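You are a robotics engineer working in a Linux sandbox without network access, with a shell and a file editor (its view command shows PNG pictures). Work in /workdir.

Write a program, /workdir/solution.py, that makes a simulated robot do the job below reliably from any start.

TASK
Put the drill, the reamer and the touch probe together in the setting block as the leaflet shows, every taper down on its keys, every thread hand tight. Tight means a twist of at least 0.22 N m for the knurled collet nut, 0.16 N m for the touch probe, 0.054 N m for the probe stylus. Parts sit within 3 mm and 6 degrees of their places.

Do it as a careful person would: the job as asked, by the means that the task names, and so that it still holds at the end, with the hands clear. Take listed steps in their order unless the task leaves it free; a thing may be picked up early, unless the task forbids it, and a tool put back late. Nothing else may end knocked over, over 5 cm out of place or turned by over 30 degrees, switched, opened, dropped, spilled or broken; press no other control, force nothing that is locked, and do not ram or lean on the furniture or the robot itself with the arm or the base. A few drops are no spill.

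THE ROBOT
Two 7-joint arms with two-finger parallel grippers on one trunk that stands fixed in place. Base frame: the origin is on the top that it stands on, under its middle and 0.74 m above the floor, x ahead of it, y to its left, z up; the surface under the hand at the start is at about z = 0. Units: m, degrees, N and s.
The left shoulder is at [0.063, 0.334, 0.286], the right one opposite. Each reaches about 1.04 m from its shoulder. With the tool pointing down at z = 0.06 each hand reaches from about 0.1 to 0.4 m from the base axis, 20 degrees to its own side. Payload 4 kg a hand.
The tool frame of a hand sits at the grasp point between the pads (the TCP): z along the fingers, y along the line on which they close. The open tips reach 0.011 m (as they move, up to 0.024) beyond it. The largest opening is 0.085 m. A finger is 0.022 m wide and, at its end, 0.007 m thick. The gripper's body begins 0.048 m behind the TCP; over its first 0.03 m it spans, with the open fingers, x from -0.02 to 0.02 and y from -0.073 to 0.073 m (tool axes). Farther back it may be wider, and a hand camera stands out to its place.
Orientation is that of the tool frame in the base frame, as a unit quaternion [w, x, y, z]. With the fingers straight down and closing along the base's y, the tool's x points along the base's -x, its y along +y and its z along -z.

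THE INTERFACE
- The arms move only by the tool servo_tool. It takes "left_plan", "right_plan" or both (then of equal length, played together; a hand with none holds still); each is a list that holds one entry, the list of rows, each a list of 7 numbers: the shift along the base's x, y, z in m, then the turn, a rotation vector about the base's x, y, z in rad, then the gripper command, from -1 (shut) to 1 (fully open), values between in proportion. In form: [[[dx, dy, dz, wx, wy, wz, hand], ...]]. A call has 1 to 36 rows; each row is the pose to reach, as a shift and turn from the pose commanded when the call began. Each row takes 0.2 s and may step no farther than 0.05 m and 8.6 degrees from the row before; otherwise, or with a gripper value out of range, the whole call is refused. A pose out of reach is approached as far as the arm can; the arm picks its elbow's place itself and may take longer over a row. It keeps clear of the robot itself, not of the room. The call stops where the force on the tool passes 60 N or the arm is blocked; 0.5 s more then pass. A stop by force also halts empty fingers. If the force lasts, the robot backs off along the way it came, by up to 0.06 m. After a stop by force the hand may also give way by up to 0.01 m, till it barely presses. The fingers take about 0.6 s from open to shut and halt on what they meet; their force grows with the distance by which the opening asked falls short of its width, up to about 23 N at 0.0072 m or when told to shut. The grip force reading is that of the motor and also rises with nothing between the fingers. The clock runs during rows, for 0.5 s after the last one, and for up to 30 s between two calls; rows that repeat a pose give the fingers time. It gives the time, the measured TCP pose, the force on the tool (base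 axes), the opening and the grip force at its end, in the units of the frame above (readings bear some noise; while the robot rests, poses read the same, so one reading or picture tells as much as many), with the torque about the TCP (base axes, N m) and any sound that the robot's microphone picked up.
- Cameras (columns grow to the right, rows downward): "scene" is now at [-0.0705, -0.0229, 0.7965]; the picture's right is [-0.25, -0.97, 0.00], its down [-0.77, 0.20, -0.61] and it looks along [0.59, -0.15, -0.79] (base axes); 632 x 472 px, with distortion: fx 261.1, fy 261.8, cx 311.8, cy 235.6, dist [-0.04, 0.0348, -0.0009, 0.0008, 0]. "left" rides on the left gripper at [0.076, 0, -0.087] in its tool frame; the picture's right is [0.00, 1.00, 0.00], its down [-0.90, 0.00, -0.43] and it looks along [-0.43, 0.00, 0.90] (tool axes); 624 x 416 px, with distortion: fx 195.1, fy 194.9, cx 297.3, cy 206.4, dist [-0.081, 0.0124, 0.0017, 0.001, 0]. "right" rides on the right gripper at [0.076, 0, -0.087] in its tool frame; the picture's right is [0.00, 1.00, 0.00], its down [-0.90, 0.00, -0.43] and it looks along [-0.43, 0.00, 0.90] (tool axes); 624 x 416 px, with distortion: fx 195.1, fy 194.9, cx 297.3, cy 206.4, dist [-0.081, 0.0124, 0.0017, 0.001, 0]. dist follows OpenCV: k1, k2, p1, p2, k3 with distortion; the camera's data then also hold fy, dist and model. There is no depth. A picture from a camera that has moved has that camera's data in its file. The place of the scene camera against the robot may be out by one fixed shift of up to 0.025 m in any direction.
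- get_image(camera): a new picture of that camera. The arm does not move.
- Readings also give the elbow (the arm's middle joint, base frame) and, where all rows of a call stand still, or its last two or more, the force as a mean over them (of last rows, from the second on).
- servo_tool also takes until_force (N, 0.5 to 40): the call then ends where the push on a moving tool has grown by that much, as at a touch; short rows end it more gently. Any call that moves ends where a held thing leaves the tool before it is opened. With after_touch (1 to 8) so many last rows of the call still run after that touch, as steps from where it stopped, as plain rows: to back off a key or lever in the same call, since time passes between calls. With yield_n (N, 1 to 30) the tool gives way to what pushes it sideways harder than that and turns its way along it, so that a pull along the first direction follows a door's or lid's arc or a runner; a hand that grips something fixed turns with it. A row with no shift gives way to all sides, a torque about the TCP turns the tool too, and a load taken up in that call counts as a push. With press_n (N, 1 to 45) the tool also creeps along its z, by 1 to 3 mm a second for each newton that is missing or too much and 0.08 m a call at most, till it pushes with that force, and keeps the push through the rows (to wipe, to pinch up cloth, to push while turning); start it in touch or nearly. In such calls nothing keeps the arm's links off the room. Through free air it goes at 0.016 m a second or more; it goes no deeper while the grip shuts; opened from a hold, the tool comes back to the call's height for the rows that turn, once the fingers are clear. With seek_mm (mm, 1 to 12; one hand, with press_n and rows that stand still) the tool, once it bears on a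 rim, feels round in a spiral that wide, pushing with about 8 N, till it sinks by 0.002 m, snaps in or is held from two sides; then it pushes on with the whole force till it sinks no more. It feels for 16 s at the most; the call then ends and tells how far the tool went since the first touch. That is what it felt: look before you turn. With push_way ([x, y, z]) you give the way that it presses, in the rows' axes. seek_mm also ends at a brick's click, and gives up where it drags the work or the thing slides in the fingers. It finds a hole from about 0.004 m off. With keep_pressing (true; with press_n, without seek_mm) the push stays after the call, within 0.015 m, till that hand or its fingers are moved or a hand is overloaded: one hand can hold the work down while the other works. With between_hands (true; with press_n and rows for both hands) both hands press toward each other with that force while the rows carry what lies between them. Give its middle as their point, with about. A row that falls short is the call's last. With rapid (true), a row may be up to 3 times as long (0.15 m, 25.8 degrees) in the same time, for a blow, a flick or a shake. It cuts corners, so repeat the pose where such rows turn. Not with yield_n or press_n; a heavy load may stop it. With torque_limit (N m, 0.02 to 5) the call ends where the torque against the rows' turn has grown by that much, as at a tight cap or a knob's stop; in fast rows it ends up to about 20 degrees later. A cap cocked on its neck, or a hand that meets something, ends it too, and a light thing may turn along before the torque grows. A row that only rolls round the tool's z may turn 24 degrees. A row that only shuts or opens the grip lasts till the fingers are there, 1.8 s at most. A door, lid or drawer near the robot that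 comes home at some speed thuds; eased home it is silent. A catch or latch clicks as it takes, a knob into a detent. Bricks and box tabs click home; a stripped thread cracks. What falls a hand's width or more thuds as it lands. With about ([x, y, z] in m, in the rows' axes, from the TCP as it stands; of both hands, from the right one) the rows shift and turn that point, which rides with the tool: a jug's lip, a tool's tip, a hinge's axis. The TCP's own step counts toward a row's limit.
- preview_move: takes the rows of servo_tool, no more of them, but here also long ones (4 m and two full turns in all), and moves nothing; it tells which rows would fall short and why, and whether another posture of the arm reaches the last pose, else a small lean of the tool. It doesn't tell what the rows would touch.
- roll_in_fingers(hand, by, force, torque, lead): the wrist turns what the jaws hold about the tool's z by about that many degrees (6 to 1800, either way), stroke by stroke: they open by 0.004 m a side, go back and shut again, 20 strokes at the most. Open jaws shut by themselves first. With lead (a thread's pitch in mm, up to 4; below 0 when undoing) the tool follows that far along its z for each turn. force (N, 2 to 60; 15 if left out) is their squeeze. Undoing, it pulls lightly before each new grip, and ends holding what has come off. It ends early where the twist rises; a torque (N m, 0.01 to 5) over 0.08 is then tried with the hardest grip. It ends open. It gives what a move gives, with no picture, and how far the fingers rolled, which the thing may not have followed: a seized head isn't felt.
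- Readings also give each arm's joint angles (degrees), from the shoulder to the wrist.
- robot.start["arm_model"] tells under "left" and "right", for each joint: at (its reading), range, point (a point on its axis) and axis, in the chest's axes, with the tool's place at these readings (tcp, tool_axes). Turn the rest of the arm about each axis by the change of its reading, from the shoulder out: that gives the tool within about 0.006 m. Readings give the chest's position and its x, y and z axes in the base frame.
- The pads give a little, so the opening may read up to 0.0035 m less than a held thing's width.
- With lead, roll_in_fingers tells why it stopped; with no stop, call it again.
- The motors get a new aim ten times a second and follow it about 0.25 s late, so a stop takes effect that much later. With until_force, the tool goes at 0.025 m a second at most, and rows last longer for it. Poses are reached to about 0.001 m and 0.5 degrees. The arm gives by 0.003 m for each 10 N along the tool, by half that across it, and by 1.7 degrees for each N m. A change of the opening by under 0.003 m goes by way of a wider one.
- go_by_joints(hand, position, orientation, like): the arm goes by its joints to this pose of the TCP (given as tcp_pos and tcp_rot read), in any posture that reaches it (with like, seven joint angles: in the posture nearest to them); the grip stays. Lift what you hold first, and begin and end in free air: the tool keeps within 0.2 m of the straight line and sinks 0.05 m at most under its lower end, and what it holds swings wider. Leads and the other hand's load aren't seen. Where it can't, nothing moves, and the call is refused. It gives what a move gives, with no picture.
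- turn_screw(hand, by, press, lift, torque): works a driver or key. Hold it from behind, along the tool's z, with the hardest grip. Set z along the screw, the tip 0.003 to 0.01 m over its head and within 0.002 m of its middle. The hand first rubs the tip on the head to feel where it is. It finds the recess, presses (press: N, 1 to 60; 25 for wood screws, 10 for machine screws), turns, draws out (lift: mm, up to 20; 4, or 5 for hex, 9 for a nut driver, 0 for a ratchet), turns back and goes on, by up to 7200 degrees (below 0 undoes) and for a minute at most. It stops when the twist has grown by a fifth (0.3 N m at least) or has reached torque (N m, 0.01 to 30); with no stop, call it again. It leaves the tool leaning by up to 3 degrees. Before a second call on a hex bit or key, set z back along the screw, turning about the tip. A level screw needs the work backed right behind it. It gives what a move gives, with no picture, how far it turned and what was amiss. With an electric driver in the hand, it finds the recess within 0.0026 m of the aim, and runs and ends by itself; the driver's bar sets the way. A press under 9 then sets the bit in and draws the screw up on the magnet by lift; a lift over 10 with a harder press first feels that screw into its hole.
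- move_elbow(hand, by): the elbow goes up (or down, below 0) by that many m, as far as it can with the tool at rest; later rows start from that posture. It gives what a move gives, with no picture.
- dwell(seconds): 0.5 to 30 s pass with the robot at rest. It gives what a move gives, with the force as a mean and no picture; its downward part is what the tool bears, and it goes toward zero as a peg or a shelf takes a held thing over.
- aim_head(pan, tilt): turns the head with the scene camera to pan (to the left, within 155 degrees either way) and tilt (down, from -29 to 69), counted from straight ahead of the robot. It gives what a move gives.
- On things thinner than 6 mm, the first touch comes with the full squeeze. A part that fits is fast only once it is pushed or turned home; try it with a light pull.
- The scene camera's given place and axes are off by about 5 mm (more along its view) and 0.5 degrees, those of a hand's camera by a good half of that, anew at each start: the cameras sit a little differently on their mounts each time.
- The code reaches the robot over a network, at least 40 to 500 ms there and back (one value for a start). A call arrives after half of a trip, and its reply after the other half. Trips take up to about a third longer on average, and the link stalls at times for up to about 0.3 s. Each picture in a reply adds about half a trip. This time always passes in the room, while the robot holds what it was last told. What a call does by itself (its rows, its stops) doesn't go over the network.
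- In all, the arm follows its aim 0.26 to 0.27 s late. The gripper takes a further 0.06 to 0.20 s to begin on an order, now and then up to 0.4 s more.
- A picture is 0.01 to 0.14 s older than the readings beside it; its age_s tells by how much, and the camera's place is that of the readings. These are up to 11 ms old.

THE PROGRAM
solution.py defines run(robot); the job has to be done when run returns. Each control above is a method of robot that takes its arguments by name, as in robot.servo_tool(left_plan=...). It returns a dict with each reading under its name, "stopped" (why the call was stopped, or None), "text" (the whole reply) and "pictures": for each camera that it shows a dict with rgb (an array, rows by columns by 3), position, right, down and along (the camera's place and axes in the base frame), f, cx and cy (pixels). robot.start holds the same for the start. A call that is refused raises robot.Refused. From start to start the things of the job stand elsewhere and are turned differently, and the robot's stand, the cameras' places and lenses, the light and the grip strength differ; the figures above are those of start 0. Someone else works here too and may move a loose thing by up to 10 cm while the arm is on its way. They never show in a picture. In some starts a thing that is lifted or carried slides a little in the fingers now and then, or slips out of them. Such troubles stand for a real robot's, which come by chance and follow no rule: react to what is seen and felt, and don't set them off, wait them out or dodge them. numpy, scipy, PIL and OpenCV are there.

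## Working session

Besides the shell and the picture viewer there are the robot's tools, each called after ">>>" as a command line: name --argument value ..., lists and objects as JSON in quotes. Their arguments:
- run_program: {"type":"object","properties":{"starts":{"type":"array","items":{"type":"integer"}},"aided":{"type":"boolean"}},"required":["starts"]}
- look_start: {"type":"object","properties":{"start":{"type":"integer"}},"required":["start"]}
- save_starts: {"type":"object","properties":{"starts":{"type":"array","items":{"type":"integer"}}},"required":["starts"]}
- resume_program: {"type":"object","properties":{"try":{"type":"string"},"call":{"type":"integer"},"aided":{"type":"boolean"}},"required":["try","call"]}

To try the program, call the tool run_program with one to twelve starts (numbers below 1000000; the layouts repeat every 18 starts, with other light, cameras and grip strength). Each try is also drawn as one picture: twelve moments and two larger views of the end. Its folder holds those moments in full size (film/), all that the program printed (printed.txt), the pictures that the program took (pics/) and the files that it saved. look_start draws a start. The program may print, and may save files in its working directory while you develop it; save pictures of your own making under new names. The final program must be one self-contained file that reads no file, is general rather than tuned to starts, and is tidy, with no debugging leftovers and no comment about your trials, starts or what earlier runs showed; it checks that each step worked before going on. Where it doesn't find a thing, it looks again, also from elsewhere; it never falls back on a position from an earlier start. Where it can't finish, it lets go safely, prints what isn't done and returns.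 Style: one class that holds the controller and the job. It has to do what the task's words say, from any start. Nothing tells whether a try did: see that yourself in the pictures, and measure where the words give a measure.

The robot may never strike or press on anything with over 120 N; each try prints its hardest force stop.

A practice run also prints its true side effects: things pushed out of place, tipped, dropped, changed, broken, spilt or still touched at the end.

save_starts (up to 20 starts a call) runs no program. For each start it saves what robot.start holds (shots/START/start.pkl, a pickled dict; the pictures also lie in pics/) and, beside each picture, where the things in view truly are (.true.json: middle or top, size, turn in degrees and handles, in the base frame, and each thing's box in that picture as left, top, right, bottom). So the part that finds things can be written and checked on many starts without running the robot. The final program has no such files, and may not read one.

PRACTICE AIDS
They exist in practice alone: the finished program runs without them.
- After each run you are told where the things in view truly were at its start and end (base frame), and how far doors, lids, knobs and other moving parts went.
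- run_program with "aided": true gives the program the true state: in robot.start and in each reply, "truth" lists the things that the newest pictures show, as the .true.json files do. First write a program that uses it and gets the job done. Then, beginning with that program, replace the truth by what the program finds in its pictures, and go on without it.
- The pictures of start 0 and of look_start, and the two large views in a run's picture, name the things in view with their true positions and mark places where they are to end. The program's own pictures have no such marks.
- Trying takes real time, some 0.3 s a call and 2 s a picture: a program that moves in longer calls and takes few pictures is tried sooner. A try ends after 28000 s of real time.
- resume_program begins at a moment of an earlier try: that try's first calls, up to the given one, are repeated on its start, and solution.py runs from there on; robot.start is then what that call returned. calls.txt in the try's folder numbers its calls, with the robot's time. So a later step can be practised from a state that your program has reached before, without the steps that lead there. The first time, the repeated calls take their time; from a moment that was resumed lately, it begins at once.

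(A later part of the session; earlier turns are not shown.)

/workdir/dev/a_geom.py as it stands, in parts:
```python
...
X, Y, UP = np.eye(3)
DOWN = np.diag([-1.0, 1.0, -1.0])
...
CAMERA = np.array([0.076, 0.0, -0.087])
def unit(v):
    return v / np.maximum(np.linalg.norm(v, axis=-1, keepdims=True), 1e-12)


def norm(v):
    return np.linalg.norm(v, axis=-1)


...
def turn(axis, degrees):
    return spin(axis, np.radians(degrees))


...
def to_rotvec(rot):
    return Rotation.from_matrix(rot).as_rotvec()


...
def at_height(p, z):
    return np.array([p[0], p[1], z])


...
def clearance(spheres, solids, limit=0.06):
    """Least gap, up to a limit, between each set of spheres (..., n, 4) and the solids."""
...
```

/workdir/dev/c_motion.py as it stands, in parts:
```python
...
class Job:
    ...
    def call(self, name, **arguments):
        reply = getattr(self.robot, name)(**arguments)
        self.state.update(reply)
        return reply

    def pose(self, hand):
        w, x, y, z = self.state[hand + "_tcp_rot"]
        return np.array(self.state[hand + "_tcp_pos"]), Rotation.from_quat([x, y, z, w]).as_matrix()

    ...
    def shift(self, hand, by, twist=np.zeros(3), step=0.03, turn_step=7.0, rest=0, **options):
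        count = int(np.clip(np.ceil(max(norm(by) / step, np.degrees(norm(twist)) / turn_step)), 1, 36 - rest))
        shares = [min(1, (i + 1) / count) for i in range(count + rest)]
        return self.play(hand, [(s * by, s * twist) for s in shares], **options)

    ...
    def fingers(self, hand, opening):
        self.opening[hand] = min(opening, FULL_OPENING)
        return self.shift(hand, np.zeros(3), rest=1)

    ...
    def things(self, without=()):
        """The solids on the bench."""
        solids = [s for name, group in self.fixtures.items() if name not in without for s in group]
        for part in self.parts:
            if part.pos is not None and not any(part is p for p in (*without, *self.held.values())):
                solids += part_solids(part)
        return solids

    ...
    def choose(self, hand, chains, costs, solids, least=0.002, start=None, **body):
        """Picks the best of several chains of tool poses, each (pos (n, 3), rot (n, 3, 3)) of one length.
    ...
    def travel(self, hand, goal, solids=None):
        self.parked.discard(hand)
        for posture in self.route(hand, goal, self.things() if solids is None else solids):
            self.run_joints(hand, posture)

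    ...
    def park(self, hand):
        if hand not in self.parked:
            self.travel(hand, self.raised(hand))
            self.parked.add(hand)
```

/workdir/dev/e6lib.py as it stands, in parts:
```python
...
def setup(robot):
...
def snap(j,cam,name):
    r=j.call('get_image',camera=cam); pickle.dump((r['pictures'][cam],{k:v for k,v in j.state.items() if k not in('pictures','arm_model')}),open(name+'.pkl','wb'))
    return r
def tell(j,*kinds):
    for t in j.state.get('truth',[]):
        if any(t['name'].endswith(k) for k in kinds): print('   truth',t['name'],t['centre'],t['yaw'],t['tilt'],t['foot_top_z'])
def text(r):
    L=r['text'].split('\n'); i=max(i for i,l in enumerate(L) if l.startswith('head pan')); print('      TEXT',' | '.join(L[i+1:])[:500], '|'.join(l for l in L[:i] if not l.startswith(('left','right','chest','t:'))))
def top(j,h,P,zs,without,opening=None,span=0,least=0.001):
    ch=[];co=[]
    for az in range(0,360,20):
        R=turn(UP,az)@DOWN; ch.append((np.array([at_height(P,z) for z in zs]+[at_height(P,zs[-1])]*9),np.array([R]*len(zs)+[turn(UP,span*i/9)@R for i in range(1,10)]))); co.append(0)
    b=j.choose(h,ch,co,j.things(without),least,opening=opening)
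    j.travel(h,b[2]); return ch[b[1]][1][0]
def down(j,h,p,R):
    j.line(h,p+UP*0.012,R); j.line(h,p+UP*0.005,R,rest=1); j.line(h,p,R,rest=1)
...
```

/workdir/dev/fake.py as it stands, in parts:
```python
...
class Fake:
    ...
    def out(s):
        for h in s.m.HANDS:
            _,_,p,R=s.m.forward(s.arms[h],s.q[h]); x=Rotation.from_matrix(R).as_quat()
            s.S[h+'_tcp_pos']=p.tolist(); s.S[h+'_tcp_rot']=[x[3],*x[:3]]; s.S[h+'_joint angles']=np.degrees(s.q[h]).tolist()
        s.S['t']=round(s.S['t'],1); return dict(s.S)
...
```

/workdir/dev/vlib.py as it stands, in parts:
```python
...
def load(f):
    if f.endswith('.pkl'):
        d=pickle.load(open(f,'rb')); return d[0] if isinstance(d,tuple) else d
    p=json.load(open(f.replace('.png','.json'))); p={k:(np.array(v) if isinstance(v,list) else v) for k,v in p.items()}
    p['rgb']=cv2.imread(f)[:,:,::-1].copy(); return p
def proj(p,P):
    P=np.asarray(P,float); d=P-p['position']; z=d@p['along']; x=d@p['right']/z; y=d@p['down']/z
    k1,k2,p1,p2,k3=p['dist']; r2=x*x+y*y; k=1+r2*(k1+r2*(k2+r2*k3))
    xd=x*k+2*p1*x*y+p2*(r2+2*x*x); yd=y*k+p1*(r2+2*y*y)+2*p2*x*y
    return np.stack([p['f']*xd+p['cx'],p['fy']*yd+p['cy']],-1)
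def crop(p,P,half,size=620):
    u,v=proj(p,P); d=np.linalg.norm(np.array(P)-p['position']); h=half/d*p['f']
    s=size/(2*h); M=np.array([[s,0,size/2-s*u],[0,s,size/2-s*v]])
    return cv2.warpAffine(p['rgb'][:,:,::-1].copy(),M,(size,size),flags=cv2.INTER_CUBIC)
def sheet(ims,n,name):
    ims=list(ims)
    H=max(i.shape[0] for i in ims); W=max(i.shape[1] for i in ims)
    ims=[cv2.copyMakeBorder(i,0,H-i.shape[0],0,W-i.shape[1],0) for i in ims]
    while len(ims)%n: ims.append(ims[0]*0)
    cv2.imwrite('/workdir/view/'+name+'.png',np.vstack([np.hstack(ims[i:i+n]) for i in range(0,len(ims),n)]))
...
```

>>> run_program --starts '[8]' --aided true

```text
start 8: the program ran to its end; ended at 703 s after 194 calls; force stops 0; side effects: none; picture: runs/012_start8/film.png
truly, at the start (base frame, m): collet chuck middle [0.368, -0.029, 0.023], turned 119.0 degrees; collet middle [0.483, -0.146, 0.017], turned -106.0 degrees; collet chuck middle [0.306, 0.095, 0.023], turned 138.0 degrees; collet middle [0.132, -0.209, 0.017], turned 85.0 degrees; twist drill middle [0.46, -0.356, 0.049], turned -43.0 degrees; reamer middle [0.419, -0.401, 0.042], turned -43.0 degrees; probe shank middle [0.123, 0.211, 0.019], turned 14.0 degrees; knurled collet nut middle [0.225, -0.282, 0.014], turned -156.0 degrees; knurled collet nut middle [0.065, -0.098, 0.014], turned -43.0 degrees; touch probe middle [0.242, -0.152, 0.021], turned -135.0 degrees; probe stylus middle [0.378, -0.445, 0.043], turned -43.0 degrees; tool board middle [0.419, -0.401, 0.011], turned -43.0 degrees; leaflet middle [0.685, -0.302, 0.133], turned -43.0 degrees
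truly, at the end (base frame, m): collet chuck middle [0.368, -0.029, 0.023], turned 119.0 degrees; collet middle [0.483, -0.146, 0.017], turned -106.0 degrees; collet chuck middle [0.237, -0.046, 0.073], turned 137.0 degrees; collet middle [0.236, -0.046, 0.125], turned 141.0 degrees; twist drill middle [0.236, -0.046, 0.153], turned 11.0 degrees; reamer middle [0.419, -0.4, 0.042], turned -43.0 degrees; probe shank middle [0.379, -0.188, 0.068], turned -46.0 degrees; knurled collet nut middle [0.237, -0.046, 0.133], turned -156.0 degrees; knurled collet nut middle [0.065, -0.098, 0.014], turned -43.0 degrees; touch probe middle [0.379, -0.188, 0.129], turned -111.0 degrees; probe stylus middle [0.379, -0.188, 0.172], turned 18.0 degrees; tool board middle [0.419, -0.4, 0.011], turned -43.0 degrees; leaflet middle [0.685, -0.302, 0.133], turned -43.0 degrees; taper carrier middle [0.164, 0.099, 0.037], turned -40.0 degrees
 t587.0 r 11r [-2.2,259.3,29.5] 60d  -> [375.9,-185.3,247.2] F[0.0,0.8,-0.7] Mz-0.02 o12.9 
   #178 t588.2 r 2r [1.7,-2.4,-36.9] 0d  -> [377.8,-186.4,210.9] F[0.6,0.0,0.4] Mz0.02 o12.9 
   #179 t589.4 r 2r [-0.2,-1.3,-7.6] 0d  -> [377.8,-188.4,203.0] F[0.2,0.5,-0.3] Mz0.02 o12.9 
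   #180 t590.6 r 2r [-0.2,0.7,-4.7] 1d  -> [376.7,-186.8,199.3] F[-0.2,0.7,-0.8] Mz0.02 o12.9 
   truth probe stylus [0.377, -0.187, 0.194] 17.0 1 [0.166, 0.221]
   #182 t593.5 r 10r [-0.0,-0.0,-30.0] 0d {'until_force': 4} -> [377.9,-187.7,179.7] F[2.5,0.2,0.3] Mz0.01 o12.9 {'stopped': "stopped in row 9 (right hand): the force on the tool changed by as much as was asked; the commanded pose now lies on the row's line,as far along as t",'stopped in row 9 (right hand)': "the force on the tool changed by as much as was asked; the commanded pose now lies on the row's line,as far along as the tool got"}
   truth probe stylus [0.378, -0.188, 0.174] 16.0 0 [0.147, 0.201]
   #184 t611.2 r 8r [0.0,0.0,0.0] 0d {'press_n': 6,'seek_mm': 3} -> [379.3,-187.4,179.3] F[-3.3,1.1,5.8] Mz0.03 o12.9 {'the right tool went since the first touch': [0.0015,0.0001,-0.0003]}
      TEXT  the right tool went since the first touch: [0.0015, 0.0001, -0.0003]
   truth probe stylus [0.379, -0.188, 0.174] 16.0 1 [0.147, 0.201]
   #186 t634.0 r roll_in_fingers {'by': 360,'lead': 0.7,'torque': 0.07} -> [380.0,-187.9,178.6] F[0.4,0.9,0.0] Mz0.0 o19.4 {'fingers rolled': 360.0,'strokes': 3}
      TEXT fingers rolled: 360.0 | strokes: 3 
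   truth probe stylus [0.379, -0.188, 0.173] 15.0 0 [0.146, 0.2]
   #188 t659.3 r roll_in_fingers {'by': 360,'lead': 0.7,'torque': 0.07} -> [378.0,-186.8,178.2] F[-0.1,-0.2,-0.5] Mz0.0 o19.4 {'fingers rolled': 360.0,'strokes': 3}
      TEXT fingers rolled: 360.0 | strokes: 3 
   truth probe stylus [0.379, -0.187, 0.172] 15.0 0 [0.145, 0.2]
   #190 t699.2 r roll_in_fingers {'by': 360,'lead': 0.7,'torque': 0.07} -> [379.0,-187.4,177.0] F[0.2,0.8,0.3] Mz0.0 o19.4 {'stopped': 'the twist at the wrist rose to the torque asked for','fingers rolled': 323.0,'strokes': 4}
      TEXT fingers rolled: 323.0 | strokes: 4 | stopped: the twist at the wrist rose to the torque asked for 
   truth probe stylus [0.379, -0.188, 0.172] 18.0 0 [0.144, 0.199]
   #192 t701.2 r 2r [0.0,0.0,0.0] 0d  -> [379.0,-187.4,177.0] F[-0.2,-1.3,0.2] Mz-0.04 o33.7 
   #193 t702.6 r 3r [0.0,0.0,90.0] 0d  -> [376.3,-186.5,269.9] F[-0.2,0.2,0.7] Mz-0.01 o33.7 
   truth probe stylus [0.379, -0.188, 0.172] 18.0 0 [0.144, 0.199]
```

```bash
cd /workdir; grep -v -E "go_by|^[0-9]" runs/012_start8/printed.txt | grep -E "truth|TEXT|until|press|roll|\[0.0,0.0,0.0\] 0d" | sed -e "s/{'stopped.*//" -e "s/{'the .*//" -e "s/{'fingers.*//" | cut -c1-190 | sed -n 1,100p
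```

```text
   #3 t12.2 l 2r [0.0,0.0,0.0] 0d  -> [540.5,55.1,326.1] F[0.7,-0.1,0.0] Mz-0.03 o66.5 
   #8 t22.5 l 2r [0.0,0.0,0.0] 0d  -> [319.4,109.3,30.5] F[-0.1,-0.9,0.7] Mz-0.01 o46.0 
   #14 t36.9 l 11r [1.0,-0.4,-32.8] 0d {'until_force': 6} -> [230.7,-51.7,101.6] F[-1.2,0.4,-3.8] Mz-0.02 o45.5 
   #15 t38.3 l 2r [0.0,0.0,0.0] 0d  -> [229.8,-51.5,101.5] F[0.7,-0.5,0.1] Mz0.02 o62.5 
   #18 t42.0 l 2r [0.0,0.0,0.0] 0d  -> [199.4,-72.1,196.6] F[-0.4,0.4,-0.6] Mz-0.02 o52.3 
   #24 t53.7 l 2r [0.0,0.0,0.0] 0d  -> [235.8,-47.2,140.3] F[0.6,-1.0,0.4] Mz0.02 o31.6 
   #25 t58.8 l 25r [0.0,0.0,0.0] 170d {'press_n': 6,'torque_limit': 0.15} -> [236.5,-46.2,133.9] F[1.0,-0.5,0.4] Mz0.03 o31.3 
   #26 t60.1 l 2r [0.0,0.0,0.0] 0d  -> [236.0,-45.6,134.4] F[-0.3,0.0,0.7] Mz-0.02 o51.9 
   truth collet chuck [0.368, -0.029, 0.023] 119.0 88 [-0.012, 0.057]
   truth collet chuck [0.236, -0.046, 0.073] 133.0 0 [0.014, 0.132]
   #29 t63.3 l 2r [0.0,0.0,0.0] 0d  -> [236.6,-47.5,204.8] F[0.6,0.2,-0.6] Mz-0.02 o43.5 
   #34 t74.9 l 2r [0.0,0.0,0.0] 0d  -> [132.2,-209.0,47.4] F[-0.4,-0.1,0.0] Mz0.02 o24.5 
   truth collet [0.483, -0.146, 0.017] -106.0 0 [0.0, 0.034]
   truth collet [0.236, -0.046, 0.154] 106.0 0 [0.137, 0.171]
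   #43 t88.6 l 14r [-0.0,-0.0,-40.0] 0d {'until_force': 4} -> [236.3,-45.2,156.0] F[-0.2,-0.5,1.0] Mz-0.03 o24.5 
   truth collet [0.483, -0.146, 0.017] -106.0 0 [0.0, 0.034]
   truth collet [0.236, -0.045, 0.126] 106.0 0 [0.108, 0.143]
   #45 t90.4 l 2r [0.0,0.0,0.0] 0d  -> [236.3,-45.2,156.0] F[0.7,0.9,0.5] Mz0.02 o40.6 
   truth collet [0.483, -0.146, 0.017] -106.0 0 [0.0, 0.034]
   truth collet [0.236, -0.045, 0.125] 106.0 0 [0.108, 0.142]
   #51 t106.9 r 2r [0.0,0.0,0.0] 0d  -> [-275.2,-138.8,1172.3] F[0.8,-1.1,0.8] Mz0.03 o66.0 
   #60 t132.8 r 2r [0.0,0.0,0.0] 0d  -> [125.2,191.4,34.1] F[0.1,0.6,0.3] Mz-0.01 o46.2 
   #67 t149.7 r 11r [-1.5,0.4,-32.4] 0d {'until_force': 6} -> [378.2,-197.6,97.1] F[0.2,1.9,-4.2] Mz0.0 o46.2 
   #68 t151.0 r 2r [0.0,0.0,0.0] 0d  -> [378.6,-198.5,96.7] F[0.4,0.4,-0.3] Mz0.0 o62.3 
   #71 t154.9 r 2r [0.0,0.0,0.0] 0d  -> [379.2,-235.1,191.8] F[-0.4,0.3,0.2] Mz0.0 o54.3 
   #77 t167.9 r 2r [0.0,0.0,0.0] 0d  -> [378.3,-186.8,127.7] F[-0.8,1.1,0.6] Mz0.01 o31.9 
   #78 t172.9 r 25r [0.0,0.0,0.0] 170d {'press_n': 6,'torque_limit': 0.15} -> [377.4,-186.6,121.7] F[0.1,0.8,0.0] Mz0.02 o31.9 
   #79 t174.3 r 2r [0.0,0.0,0.0] 0d  -> [377.9,-186.5,123.1] F[0.8,-0.9,0.5] Mz0.02 o54.6 
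   truth probe shank [0.378, -0.187, 0.068] -44.0 0 [0.014, 0.121]
   #82 t177.4 r 2r [0.0,0.0,0.0] 0d  -> [378.2,-187.4,192.9] F[0.5,0.3,0.2] Mz0.03 o28.3 
   #88 t188.2 r 2r [0.0,0.0,0.0] 0d  -> [459.3,-354.8,91.0] F[-0.1,-0.9,0.9] Mz0.0 o10.3 
   truth twist drill [0.461, -0.357, 0.219] -42.0 0 [0.175, 0.264]
   truth twist drill [0.237, -0.045, 0.193] 68.0 0 [0.148, 0.237]
   #98 t205.0 r 20r [-0.0,-0.0,-60.0] 0d {'until_force': 4} -> [236.6,-45.8,195.1] F[0.8,-0.2,1.3] Mz0.02 o9.6 
   truth collet [0.483, -0.146, 0.017] -106.0 0 [0.0, 0.034]
   truth collet [0.237, -0.046, 0.125] 108.0 0 [0.108, 0.142]
   truth twist drill [0.238, -0.046, 0.153] 67.0 1 [0.108, 0.197]
   #100 t222.7 r 8r [0.0,0.0,0.0] 0d {'press_n': 10,'seek_mm': 4} -> [236.1,-45.6,193.9] F[1.5,-1.9,8.5] Mz0.03 o9.6 
      TEXT  the right tool went since the first touch: [-0.0005, 0.0001, -0.0011]
   truth collet [0.483, -0.146, 0.017] -106.0 0 [0.0, 0.034]
   truth collet [0.237, -0.046, 0.125] 135.0 1 [0.108, 0.142]
   truth twist drill [0.237, -0.045, 0.152] 69.0 1 [0.108, 0.197]
   #102 t225.1 r 2r [0.0,0.0,0.0] 0d  -> [236.0,-45.8,193.9] F[0.6,-0.1,-0.8] Mz-0.01 o30.8 
   truth collet [0.483, -0.146, 0.017] -106.0 0 [0.0, 0.034]
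   truth collet [0.237, -0.046, 0.125] 135.0 0 [0.108, 0.142]
   truth twist drill [0.237, -0.046, 0.153] 69.0 0 [0.108, 0.197]
   #107 t239.4 l 2r [0.0,0.0,0.0] 0d  -> [248.0,379.1,1230.3] F[-0.2,-0.4,0.0] Mz0.01 o61.4 
   #114 t257.3 l 2r [0.0,0.0,0.0] 0d  -> [225.6,-283.1,26.1] F[-1.0,0.1,-0.4] Mz0.02 o42.9 
   truth knurled collet nut [0.224, -0.283, 0.183] -156.0 0 [0.169, 0.196]
   truth knurled collet nut [0.065, -0.098, 0.014] -43.0 0 [0.0, 0.027]
   truth knurled collet nut [0.235, -0.046, 0.214] -136.0 0 [0.2, 0.228]
   truth knurled collet nut [0.065, -0.098, 0.014] -43.0 0 [0.0, 0.027]
   #123 t273.8 l 30r [-0.0,-0.0,-90.0] 0d {'until_force': 4} -> [236.4,-45.4,156.1] F[0.2,0.2,-1.6] Mz0.03 o42.9 
   truth knurled collet nut [0.236, -0.046, 0.143] -136.0 0 [0.13, 0.157]
   truth knurled collet nut [0.065, -0.098, 0.014] -43.0 0 [0.0, 0.027]
   #125 t291.9 l 8r [0.0,0.0,0.0] 0d {'press_n': 6,'seek_mm': 3} -> [237.9,-44.9,149.9] F[3.0,-0.9,2.6] Mz-0.02 o42.9 
      TEXT  the left tool went since the first touch: [0.0011, 0.001, -0.0002]
   truth knurled collet nut [0.237, -0.046, 0.138] -135.0 0 [0.124, 0.151]
   truth knurled collet nut [0.065, -0.098, 0.014] -43.0 0 [0.0, 0.027]
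   #127 t315.5 l roll_in_fingers {'by': 360,'lead': 1.5,'torque': 0.3} -> [237.2,-44.9,149.0] F[0.1,-0.4,-0.1] Mz-0.01 o63.8 
      TEXT fingers rolled: 360.0 | strokes: 3 
   truth knurled collet nut [0.236, -0.046, 0.136] -135.0 0 [0.123, 0.15]
   truth knurled collet nut [0.065, -0.098, 0.014] -43.0 0 [0.0, 0.027]
   #129 t349.2 l roll_in_fingers {'by': 360,'lead': 1.5,'torque': 0.3} -> [237.5,-45.4,148.6] F[-0.2,-0.2,0.4] Mz-0.02 o63.8 
      TEXT fingers rolled: 360.0 | strokes: 4 
   truth knurled collet nut [0.237, -0.046, 0.135] -133.0 0 [0.121, 0.148]
   truth knurled collet nut [0.065, -0.098, 0.014] -43.0 0 [0.0, 0.027]
   #131 t384.1 l roll_in_fingers {'by': 360,'lead': 1.5,'torque': 0.3} -> [237.3,-45.8,148.6] F[0.5,0.2,-0.8] Mz-0.01 o63.8 
      TEXT fingers rolled: 360.0 | strokes: 4 
   truth knurled collet nut [0.237, -0.046, 0.133] -126.0 0 [0.12, 0.147]
   truth knurled collet nut [0.065, -0.098, 0.014] -43.0 0 [0.0, 0.027]
   #133 t397.5 l roll_in_fingers {'by': 360,'lead': 1.5,'torque': 0.3} -> [237.3,-45.8,148.6] F[-0.6,-0.2,-0.7] Mz0.0 o63.0 
      TEXT fingers rolled: 21.0 | strokes: 2 | stopped: the twist at the wrist rose to the torque asked for 
   truth knurled collet nut [0.237, -0.046, 0.133] -156.0 0 [0.12, 0.147]
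   truth knurled collet nut [0.065, -0.098, 0.014] -43.0 0 [0.0, 0.027]
   #135 t399.2 l 2r [0.0,0.0,0.0] 0d  -> [237.3,-45.8,148.5] F[0.4,0.1,0.7] Mz0.01 o63.0 
   truth knurled collet nut [0.237, -0.046, 0.133] -156.0 0 [0.12, 0.147]
   truth knurled collet nut [0.065, -0.098, 0.014] -43.0 0 [0.0, 0.027]
   #138 t402.1 l 2r [0.0,0.0,0.0] 0d  -> [239.3,-45.6,240.5] F[0.9,0.1,-0.6] Mz-0.05 o63.0 
   #143 t410.2 l 2r [0.0,0.0,0.0] 0d  -> [241.5,-151.2,30.8] F[0.5,-0.3,-0.7] Mz0.01 o43.5 
   truth touch probe [0.242, -0.152, 0.193] -135.0 0 [0.172, 0.214]
   truth touch probe [0.377, -0.188, 0.151] -115.0 1 [0.13, 0.173]
   #152 t422.4 l 10r [-0.0,-0.0,-30.0] 0d {'until_force': 4} -> [377.7,-187.5,143.8] F[0.4,-0.7,-2.9] Mz-0.01 o43.5 
   truth touch probe [0.378, -0.187, 0.134] -115.0 0 [0.113, 0.155]
   #154 t440.1 l 8r [0.0,0.0,0.0] 0d {'press_n': 6,'seek_mm': 3} -> [379.6,-186.5,143.5] F[-6.9,-0.2,5.4] Mz-0.05 o43.5 
      TEXT  the left tool went since the first touch: [0.0016, 0.0011, 0.0001]
   truth touch probe [0.379, -0.187, 0.134] -114.0 1 [0.113, 0.155]
   #156 t473.6 l roll_in_fingers {'by': 360,'lead': 1.5,'torque': 0.22} -> [377.0,-186.3,142.9] F[0.2,-0.4,-0.3] Mz0.01 o65.8 
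      TEXT fingers rolled: 360.0 | strokes: 4 
   truth touch probe [0.378, -0.187, 0.132] -114.0 0 [0.111, 0.153]
   #158 t507.3 l roll_in_fingers {'by': 360,'lead': 1.5,'torque': 0.22} -> [378.2,-186.2,142.8] F[-0.5,0.3,-0.8] Mz-0.02 o65.8 
      TEXT fingers rolled: 360.0 | strokes: 4 
   truth touch probe [0.378, -0.187, 0.131] -112.0 0 [0.11, 0.152]
   #160 t549.3 l roll_in_fingers {'by': 360,'lead': 1.5,'torque': 0.22} -> [378.5,-186.4,143.8] F[-1.1,-0.9,0.1] Mz-0.01 o65.1 
      TEXT fingers rolled: 327.0 | strokes: 5 | stopped: the twist at the wrist rose to the torque asked for 
   truth touch probe [0.378, -0.187, 0.129] -110.0 0 [0.108, 0.15]
   #162 t551.5 l 2r [0.0,0.0,0.0] 0d  -> [378.5,-186.4,143.7] F[-0.1,-0.5,0.3] Mz-0.03 o64.6 
   truth touch probe [0.378, -0.187, 0.129] -110.0 0 [0.108, 0.15]
   #167 t564.4 r 2r [0.0,0.0,0.0] 0d  -> [198.0,-464.7,1226.9] F[0.4,0.1,0.8] Mz0.01 o30.8 
   #173 t580.2 r 2r [0.0,0.0,0.0] 0d  -> [378.0,-444.6,49.3] F[-0.5,0.7,-0.2] Mz-0.02 o12.9 
```

View /workdir/runs/012_start8/film.png

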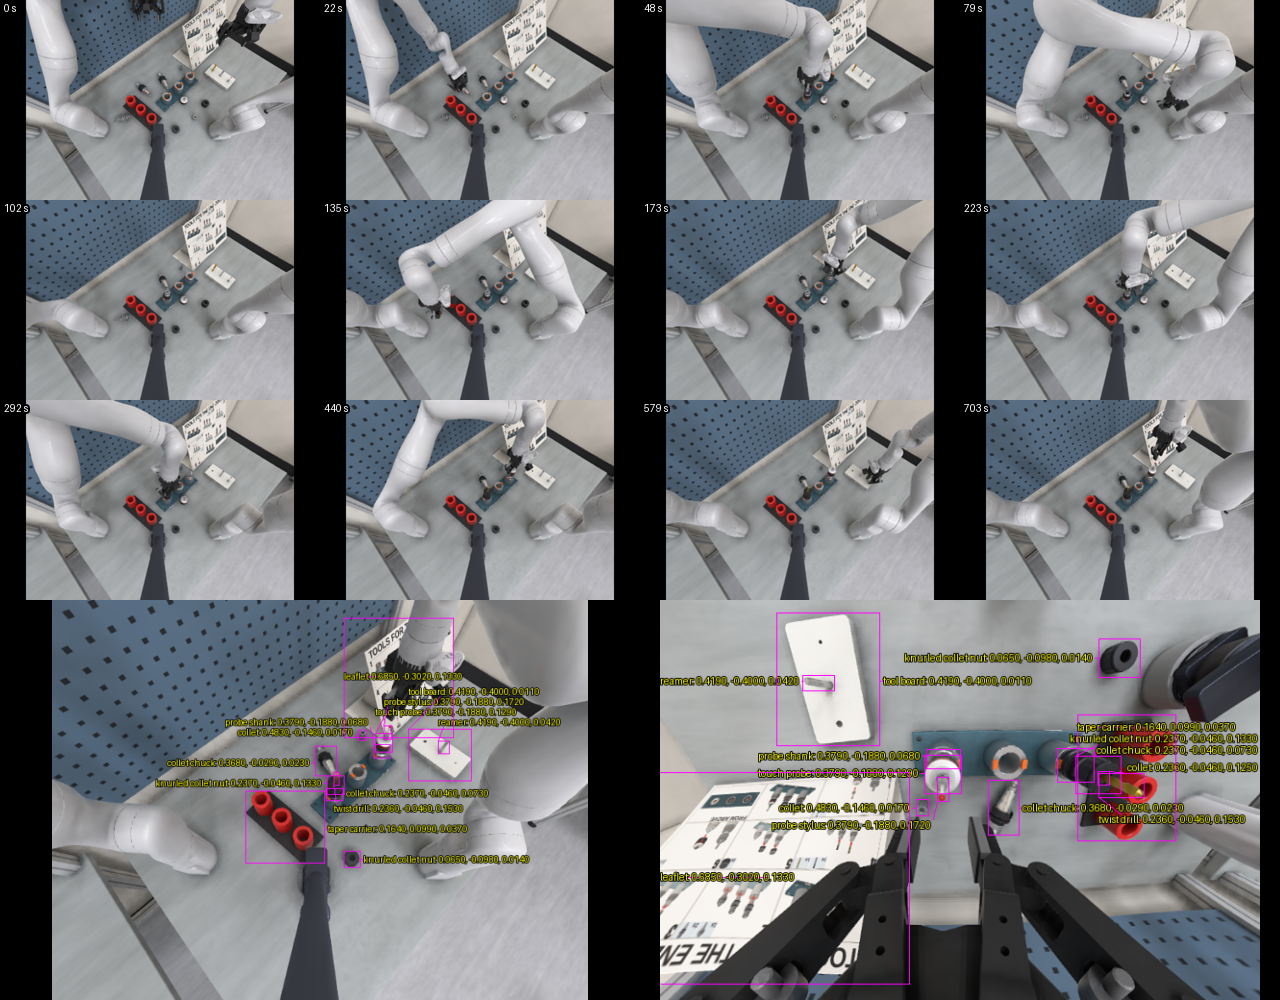

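```bash
cd /workdir/dev
cat > e7.py <<'EOF'
def curve(j,h,s,z,w,steps,name):
    j.fingers(h,w+0.02); R=top(j,h,s,[z+0.08,z+0.07],[],span=-60); down(j,h,at_height(s,z),R); j.fingers(h,0)
    m0=j.call('dwell',seconds=2)[h+'_moment'][2]; R0=j.pose(h)[1]; out=[]
    for d in steps:
        j.shift(h,np.zeros(3),-UP*np.radians(d),rest=1); r=j.call('dwell',seconds=1)
        out.append((round(float(-np.degrees(to_rotvec(j.pose(h)[1]@R0.T)[2])),1),round(r[h+'_moment'][2],3)))
        if 'sound' in r['text'] or 'crack' in r['text']: text(r)
    print('CURVE',name,m0,out); j.fingers(h,w+0.02); snap(j,h,name); tell(j,name)
def more(j,h,name,lead,ts):
    for t in ts:
        r=j.call('roll_in_fingers',hand=h,by=90,lead=lead,torque=t); print('MORE',t); text(r); snap(j,h,name); tell(j,name)
def run(robot):
    j=setup(robot); P=j.P; S=j.sock; h='right'; j.parts=[]
    curve(j,h,S[2],0.177,0.013,[2]*10,'stylus'); more(j,h,'stylus',0.7,(0.1,0.15,0.25)); j.shift(h,UP*0.1)
    curve(j,h,S[2],0.144,0.044,[2]*10,'probe'); more(j,h,'probe',1.5,(0.35,0.5,0.8)); j.shift(h,UP*0.12)
    curve(j,h,S[0],0.155,0.043,[2]*10,'nut'); more(j,h,'nut',1.5,(0.45,0.6,0.9)); j.shift(h,UP*0.1)
EOF
cat a_geom.py b_parts.py c_motion.py dbg.py e6lib.py e7.py > ../solution.py; python3 fake.py 8 | tail -1
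```

```text
cpu 0.34563684463500977
```

>>> resume_program --try "012_start8" --call 194 --aided true

```text
start 8: the program ran to its end; ended at 968 s after 109 calls; force stops 0; side effects: none; picture: runs/013_start8/film.png
truly, at the start (base frame, m): collet chuck middle [0.368, -0.029, 0.023], turned 119.0 degrees; collet middle [0.483, -0.146, 0.017], turned -106.0 degrees; collet chuck middle [0.306, 0.095, 0.023], turned 138.0 degrees; collet middle [0.132, -0.209, 0.017], turned 85.0 degrees; twist drill middle [0.46, -0.356, 0.049], turned -43.0 degrees; reamer middle [0.419, -0.401, 0.042], turned -43.0 degrees; probe shank middle [0.123, 0.211, 0.019], turned 14.0 degrees; knurled collet nut middle [0.225, -0.282, 0.014], turned -156.0 degrees; knurled collet nut middle [0.065, -0.098, 0.014], turned -43.0 degrees; touch probe middle [0.242, -0.152, 0.021], turned -135.0 degrees; probe stylus middle [0.378, -0.445, 0.043], turned -43.0 degrees; tool board middle [0.419, -0.401, 0.011], turned -43.0 degrees; leaflet middle [0.685, -0.302, 0.133], turned -43.0 degrees
truly, at the end (base frame, m): collet chuck middle [0.368, -0.029, 0.023], turned 119.0 degrees; collet middle [0.483, -0.146, 0.017], turned -106.0 degrees; collet chuck middle [0.237, -0.046, 0.073], turned 133.0 degrees; collet middle [0.237, -0.047, 0.125], turned 136.0 degrees; twist drill middle [0.237, -0.047, 0.153], turned 9.0 degrees; reamer middle [0.419, -0.4, 0.042], turned -43.0 degrees; probe shank middle [0.379, -0.188, 0.068], turned -43.0 degrees; knurled collet nut middle [0.237, -0.046, 0.133], turned -167.0 degrees; knurled collet nut middle [0.065, -0.098, 0.014], turned -43.0 degrees; touch probe middle [0.379, -0.188, 0.129], turned -114.0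 degrees; probe stylus middle [0.379, -0.188, 0.172], turned 13.0 degrees; taper carrier middle [0.164, 0.099, 0.037], turned -40.0 degrees
6.3,-46.1,156.4] F[0.2,0.8,-1.7] Mz0.34 o41.7 
   #87 t898.3 r 2r [0.0,0.0,0.0] 2d  -> [236.0,-46.3,156.4] F[0.4,2.8,-4.0] Mz0.58 o41.7 
   #89 t901.2 r 2r [0.0,0.0,0.0] 2d  -> [236.5,-46.2,156.4] F[-1.0,3.1,-0.4] Mz0.68 o41.7 
   #91 t904.1 r 2r [0.0,0.0,0.0] 2d  -> [236.5,-46.5,156.3] F[0.0,0.9,-1.8] Mz0.72 o42.3 
   #93 t907.1 r 2r [0.0,0.0,0.0] 2d  -> [236.1,-46.5,156.3] F[-0.1,1.6,-4.4] Mz0.71 o42.3 
   #95 t910.0 r 2r [0.0,0.0,0.0] 2d  -> [236.5,-46.5,156.3] F[-0.2,2.6,-3.9] Mz0.69 o42.3 
   #97 t913.0 r 2r [0.0,0.0,0.0] 2d  -> [236.6,-46.4,156.5] F[-0.4,1.2,-6.4] Mz0.6 o42.3 
   #99 t916.0 r 2r [0.0,0.0,0.0] 2d  -> [236.7,-46.7,156.8] F[0.6,2.7,-6.8] Mz0.52 o42.7 
CURVE nut -0.03 [(2.0, 0.0), (4.0, 0.01), (5.6, 0.28), (7.3, 0.43), (9.1, 0.51), (10.8, 0.49), (13.2, 0.47), (14.8, 0.5), (17.1, 0.54), (19.3, 0.47)]
   #101 t920.5 r 2r [0.0,0.0,0.0] 0d  -> [237.1,-46.5,155.9] F[0.8,0.2,0.6] Mz0.03 o62.7 
   truth knurled collet nut [0.237, -0.046, 0.133] -166.0 0 [0.12, 0.147]
   truth knurled collet nut [0.065, -0.098, 0.014] -43.0 0 [0.0, 0.027]
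   #103 t934.4 r roll_in_fingers {'by': 90,'lead': 1.5,'torque': 0.45} -> [237.4,-46.4,156.0] F[0.4,0.6,0.8] Mz-0.02 o64.2 {'stopped': 'the twist at the wrist rose to the torque asked for','fingers rolled': 19.0,'strokes': 2}
MORE 0.45
      TEXT fingers rolled: 19.0 | strokes: 2 | stopped: the twist at the wrist rose to the torque asked for 
   truth knurled collet nut [0.237, -0.046, 0.133] -166.0 0 [0.12, 0.147]
   truth knurled collet nut [0.065, -0.098, 0.014] -43.0 0 [0.0, 0.027]
   #105 t947.5 r roll_in_fingers {'by': 90,'lead': 1.5,'torque': 0.6} -> [237.5,-46.4,155.6] F[0.4,-0.1,-0.7] Mz-0.01 o62.3 {'stopped': 'the twist at the wrist rose to the torque asked for','fingers rolled': 7.0,'strokes': 2}
MORE 0.6
      TEXT fingers rolled: 7.0 | strokes: 2 | stopped: the twist at the wrist rose to the torque asked for 
   truth knurled collet nut [0.237, -0.046, 0.133] -163.0 0 [0.12, 0.147]
   truth knurled collet nut [0.065, -0.098, 0.014] -43.0 0 [0.0, 0.027]
   #107 t964.8 r roll_in_fingers {'by': 90,'lead': 1.5,'torque': 0.9} -> [237.1,-45.7,155.1] F[0.4,0.5,0.9] Mz-0.01 o64.3 {'fingers rolled': 90.0,'strokes': 2}
MORE 0.9
      TEXT fingers rolled: 90.0 | strokes: 2 
   truth knurled collet nut [0.237, -0.046, 0.133] -167.0 0 [0.12, 0.147]
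   truth knurled collet nut [0.065, -0.098, 0.014] -43.0 0 [0.0, 0.027]
   #109 t967.4 r 4r [0.0,0.0,100.0] 0d  -> [237.4,-45.8,255.3] F[-0.6,0.3,0.5] Mz0.01 o63.1
```

```bash
cd /workdir; grep -E "CURVE|TEXT|MORE|truth (probe st|touch|knurled collet nut \[0.2)" runs/013_start8/printed.txt | cut -c1-200
```

```text
CURVE stylus 0.05 [(1.8, 0.04), (3.7, 0.12), (5.9, 0.0), (7.6, 0.09), (9.7, 0.11), (11.5, 0.1), (13.9, -0.02), (15.8, 0.01), (17.8, 0.06), (19.9, 0.02)]
   truth probe stylus [0.378, -0.188, 0.172] 15.0 0 [0.144, 0.199]
MORE 0.1
      TEXT fingers rolled: 2.0 | strokes: 2 | stopped: the twist at the wrist rose to the torque asked for 
   truth probe stylus [0.378, -0.187, 0.172] 16.0 0 [0.144, 0.199]
MORE 0.15
      TEXT fingers rolled: 11.0 | strokes: 2 | stopped: the twist at the wrist rose to the torque asked for 
   truth probe stylus [0.378, -0.188, 0.172] 19.0 0 [0.144, 0.199]
MORE 0.25
      TEXT fingers rolled: 90.0 | strokes: 2 
   truth probe stylus [0.379, -0.188, 0.172] 15.0 0 [0.144, 0.199]
CURVE probe 0.0 [(1.3, 0.27), (3.3, 0.28), (5.5, 0.29), (6.4, 0.96), (8.4, 0.84), (10.5, 0.77), (12.2, 0.73), (14.7, 0.67), (16.7, 0.61), (18.9, 0.55)]
   truth touch probe [0.379, -0.188, 0.129] -118.0 0 [0.108, 0.15]
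MORE 0.35
      TEXT fingers rolled: 2.0 | strokes: 2 | stopped: the twist at the wrist rose to the torque asked for 
   truth touch probe [0.378, -0.188, 0.129] -116.0 0 [0.108, 0.15]
MORE 0.5
      TEXT fingers rolled: 1.0 | strokes: 2 | stopped: the twist at the wrist rose to the torque asked for 
   truth touch probe [0.378, -0.188, 0.129] -114.0 0 [0.108, 0.15]
MORE 0.8
      TEXT fingers rolled: 10.0 | strokes: 2 | stopped: the twist at the wrist rose to the torque asked for 
   truth touch probe [0.379, -0.188, 0.129] -114.0 0 [0.108, 0.15]
CURVE nut -0.03 [(2.0, 0.0), (4.0, 0.01), (5.6, 0.28), (7.3, 0.43), (9.1, 0.51), (10.8, 0.49), (13.2, 0.47), (14.8, 0.5), (17.1, 0.54), (19.3, 0.47)]
   truth knurled collet nut [0.237, -0.046, 0.133] -166.0 0 [0.12, 0.147]
MORE 0.45
      TEXT fingers rolled: 19.0 | strokes: 2 | stopped: the twist at the wrist rose to the torque asked for 
   truth knurled collet nut [0.237, -0.046, 0.133] -166.0 0 [0.12, 0.147]
MORE 0.6
      TEXT fingers rolled: 7.0 | strokes: 2 | stopped: the twist at the wrist rose to the torque asked for 
   truth knurled collet nut [0.237, -0.046, 0.133] -163.0 0 [0.12, 0.147]
MORE 0.9
      TEXT fingers rolled: 90.0 | strokes: 2 
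   truth knurled collet nut [0.237, -0.046, 0.133] -167.0 0 [0.12, 0.147]
```

```bash
cd /workdir/dev
cat > /tmp/v.py <<'EOF'
import sys; sys.path.insert(0,'/workdir/dev')
from vlib import *
R='/workdir/runs/'
ims=[load(f)['rgb'][:,:,::-1] for f in (R+'008_start0/pics/003_left.png',R+'008_start3/pics/004_left.png',R+'008_start2/pics/005_left.png',R+'008_start5/pics/006_left.png',R+'004_start8/chA0.pkl',R+'004_start8/sh1.pkl')]
sheet(ims,2,'a')
EOF
python3 /tmp/v.py
```

```text
(no output)
```

View /workdir/view/a.png

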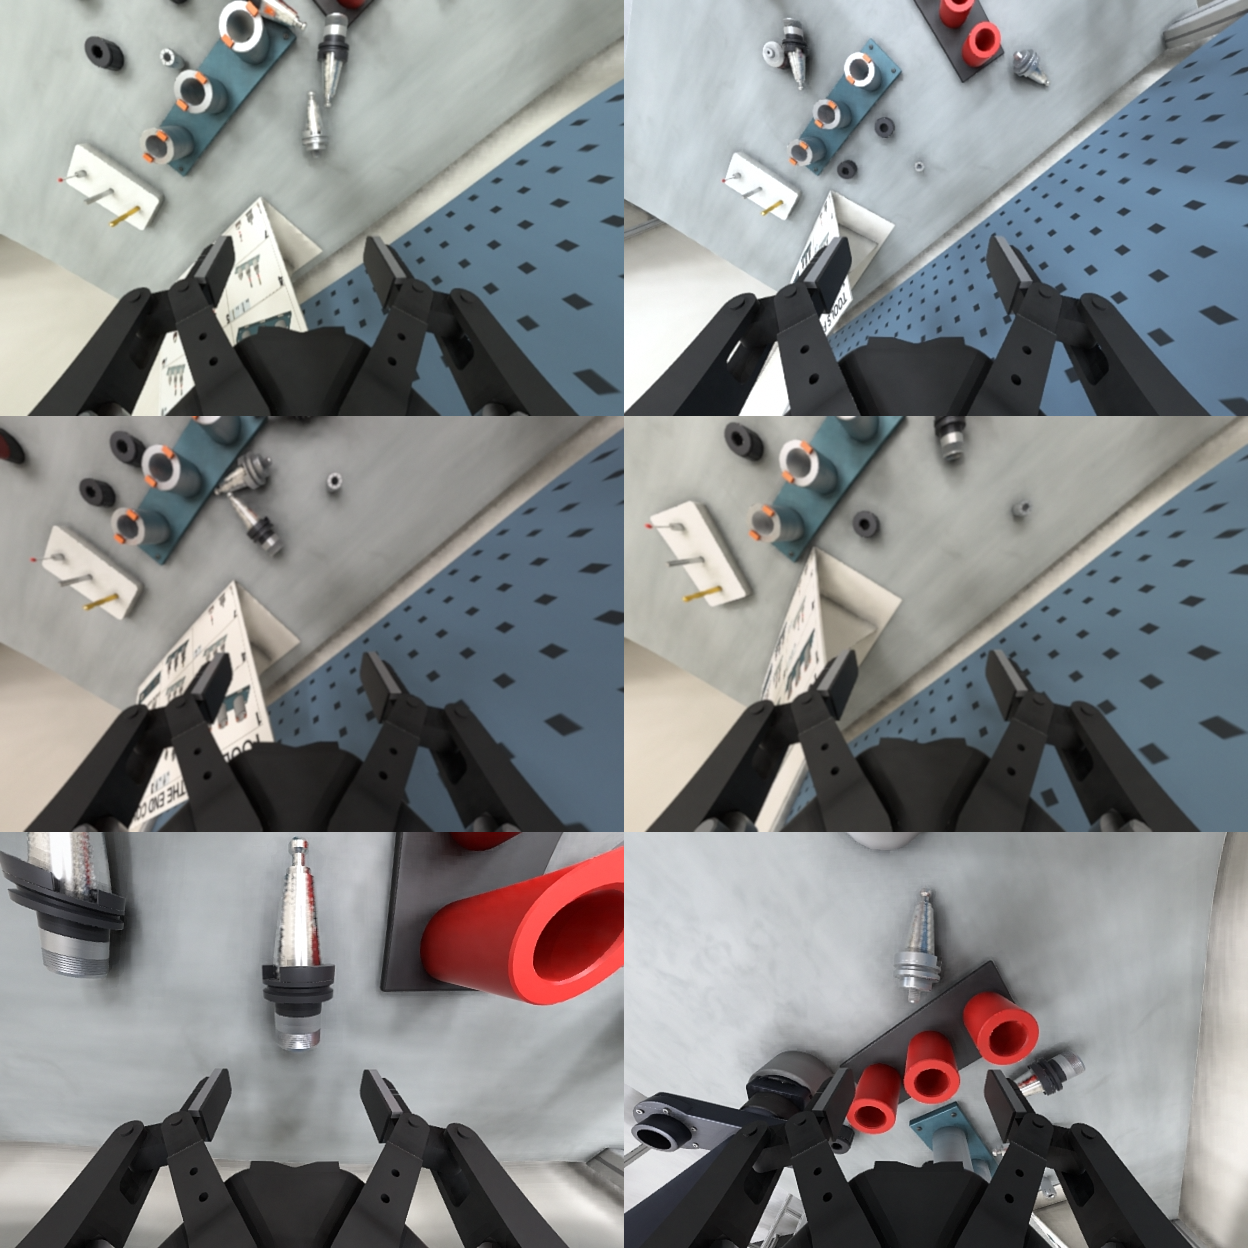

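```bash
cd /workdir/dev; cat > /tmp/v.py <<'EOF'
import sys; sys.path.insert(0,'/workdir/dev')
from vlib import *
R='/workdir/runs/004_start8/'
def side(f,P,hh,hr=0.035):
    p=load(f); P=np.array(P,float); d=p['position']-P; d[2]=0; d/=np.linalg.norm(d); ex=np.cross([0,0,1],d)
    el=np.degrees(np.arcsin((p['position']-P)[2]/np.linalg.norm(p['position']-P)))
    im=crop(p,P+[0,0,hh],hr,420); cv2.putText(im,f'{f[-9:]} el{el:.0f}',(2,14),0,0.5,(0,255,255),1); return im
ims=[side(R+'nut0.pkl',(0.225,-0.282,0),0.014),side(R+'nut1.pkl',(0.225,-0.282,0),0.014),side(R+'col0.pkl',(0.132,-0.209,0),0.017),
side(R+'col1.pkl',(0.132,-0.209,0),0.017),side(R+'pro0.pkl',(0.242,-0.152,0),0.021),side(R+'pro1.pkl',(0.242,-0.152,0),0.021),
side(R+'sty0.pkl',(0.378,-0.445,0),0.045,0.04),side(R+'brd1.pkl',(0.419,-0.401,0),0.04,0.11),side(R+'brd2.pkl',(0.419,-0.401,0),0.04,0.11)]
sheet(ims,3,'a')
EOF
python3 /tmp/v.py
```

```text
(no output)
```

View /workdir/view/a.png

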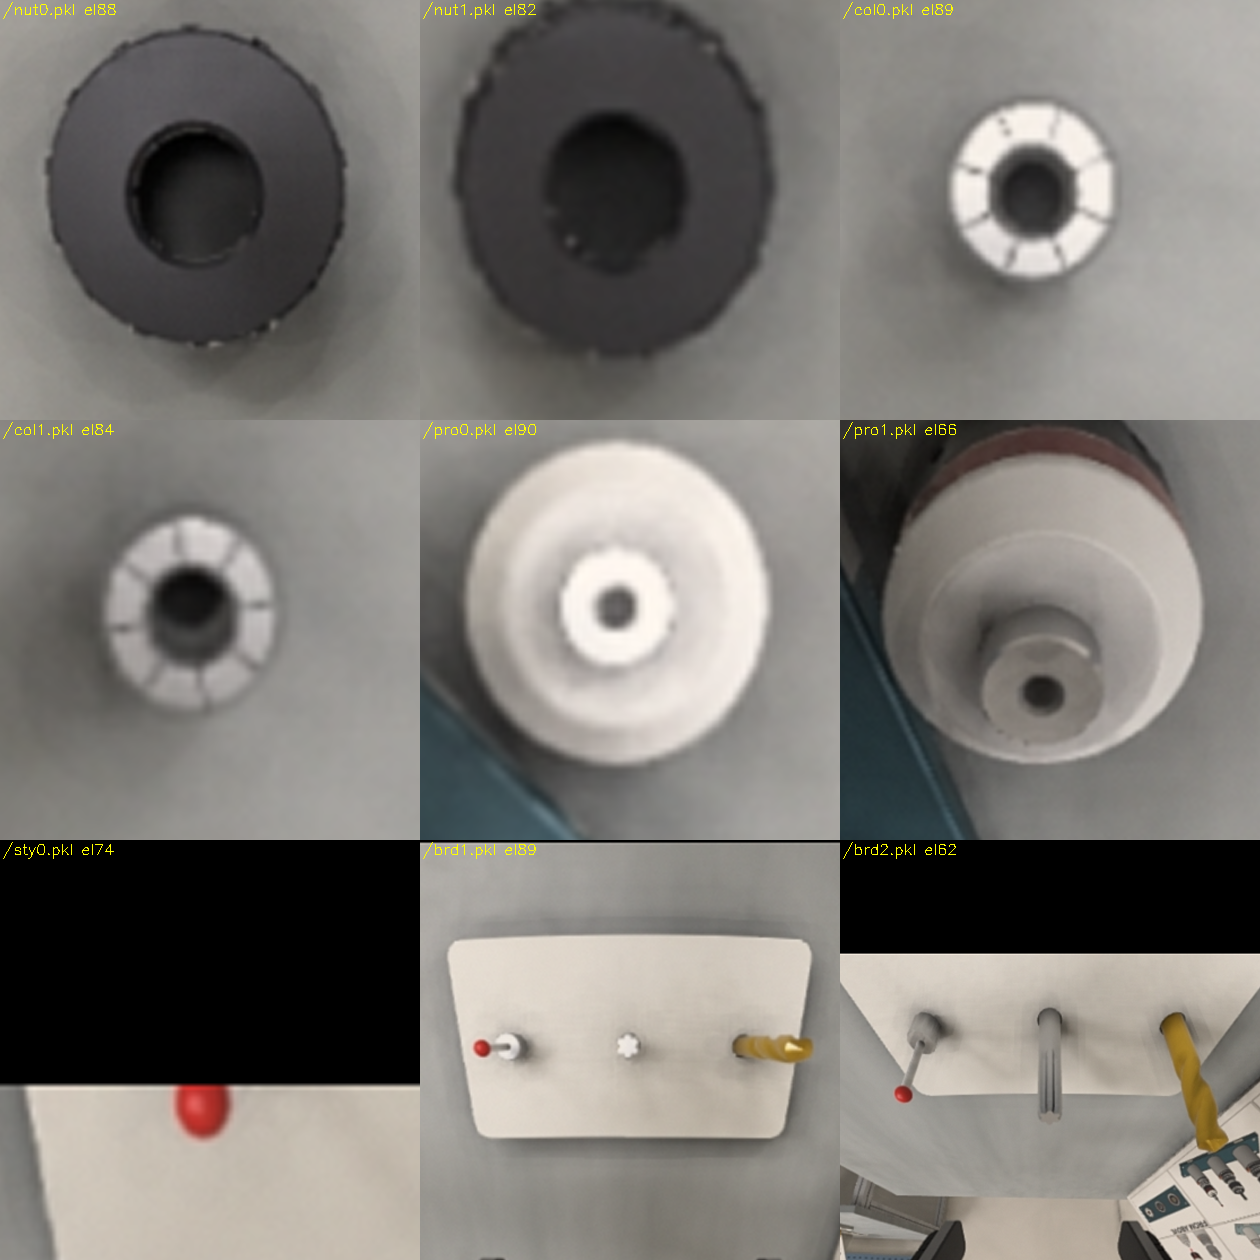

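```bash
cd /workdir/dev; cat > e8.py <<'EOF'
def sideview(j,h,P,dist,name,tilts=(60,70,80),azs=range(0,360,15)):
    P=np.array(P,float); ch=[];co=[]; sight=unit(np.array([-0.12,0,1])); S=j.things()
    for az in azs:
        for tilt in tilts:
            for roll in (0,90,180,270):
                R=turn(UP,az)@turn(Y,-tilt)@DOWN@turn(UP,roll); d=R@sight; eye=P-dist*d
                pts=np.c_[np.linspace(P-0.04*d,eye,10),np.full(10,0.012)]
                if clearance(pts,S)<0: continue
                ch.append(((eye-R@CAMERA)[None],R[None])); co.append(5*abs(d[2]))
    b=j.choose(h,ch,co,S,0.012)
    if b is None: print('no view',name); return
    j.travel(h,b[2]); j.call('dwell',seconds=0.5); snap(j,h,name)
def run(robot):
    j=setup(robot); P=j.P; S=j.sock
    j.park('left'); h='right'
    sideview(j,h,(0.378,-0.445,0.045),0.1,'sty'); sideview(j,h,(0.419,-0.401,0.05),0.14,'rea'); sideview(j,h,(0.46,-0.356,0.055),0.13,'dri')
    sideview(j,h,(0.225,-0.282,0.014),0.11,'nut'); sideview(j,h,(0.242,-0.152,0.02),0.11,'pro'); sideview(j,h,(0.132,-0.209,0.017),0.1,'col')
    sideview(j,h,S[2]+UP*0.05,0.14,'soc'); sideview(j,h,(0.164,0.099,0.05),0.16,'cup')
    j.park('right'); h='left'
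    sideview(j,h,(0.132,-0.209,0.017),0.1,'col2'); sideview(j,h,(0.483,-0.146,0.1),0.3,'lea',azs=range(-60,-29,15))
    sideview(j,h,(0.123,0.211,0.019),0.11,'sha',tilts=(0,10)); sideview(j,h,(0.306,0.095,0.023),0.12,'chu',tilts=(0,10))
EOF
cat a_geom.py b_parts.py c_motion.py dbg.py e6lib.py e8.py > ../solution.py; python3 fake.py 8 | grep -E "no view|cpu"
```

```text
no view pro
no view cup
no view col2
no view sha
cpu 2.9494025707244873
```

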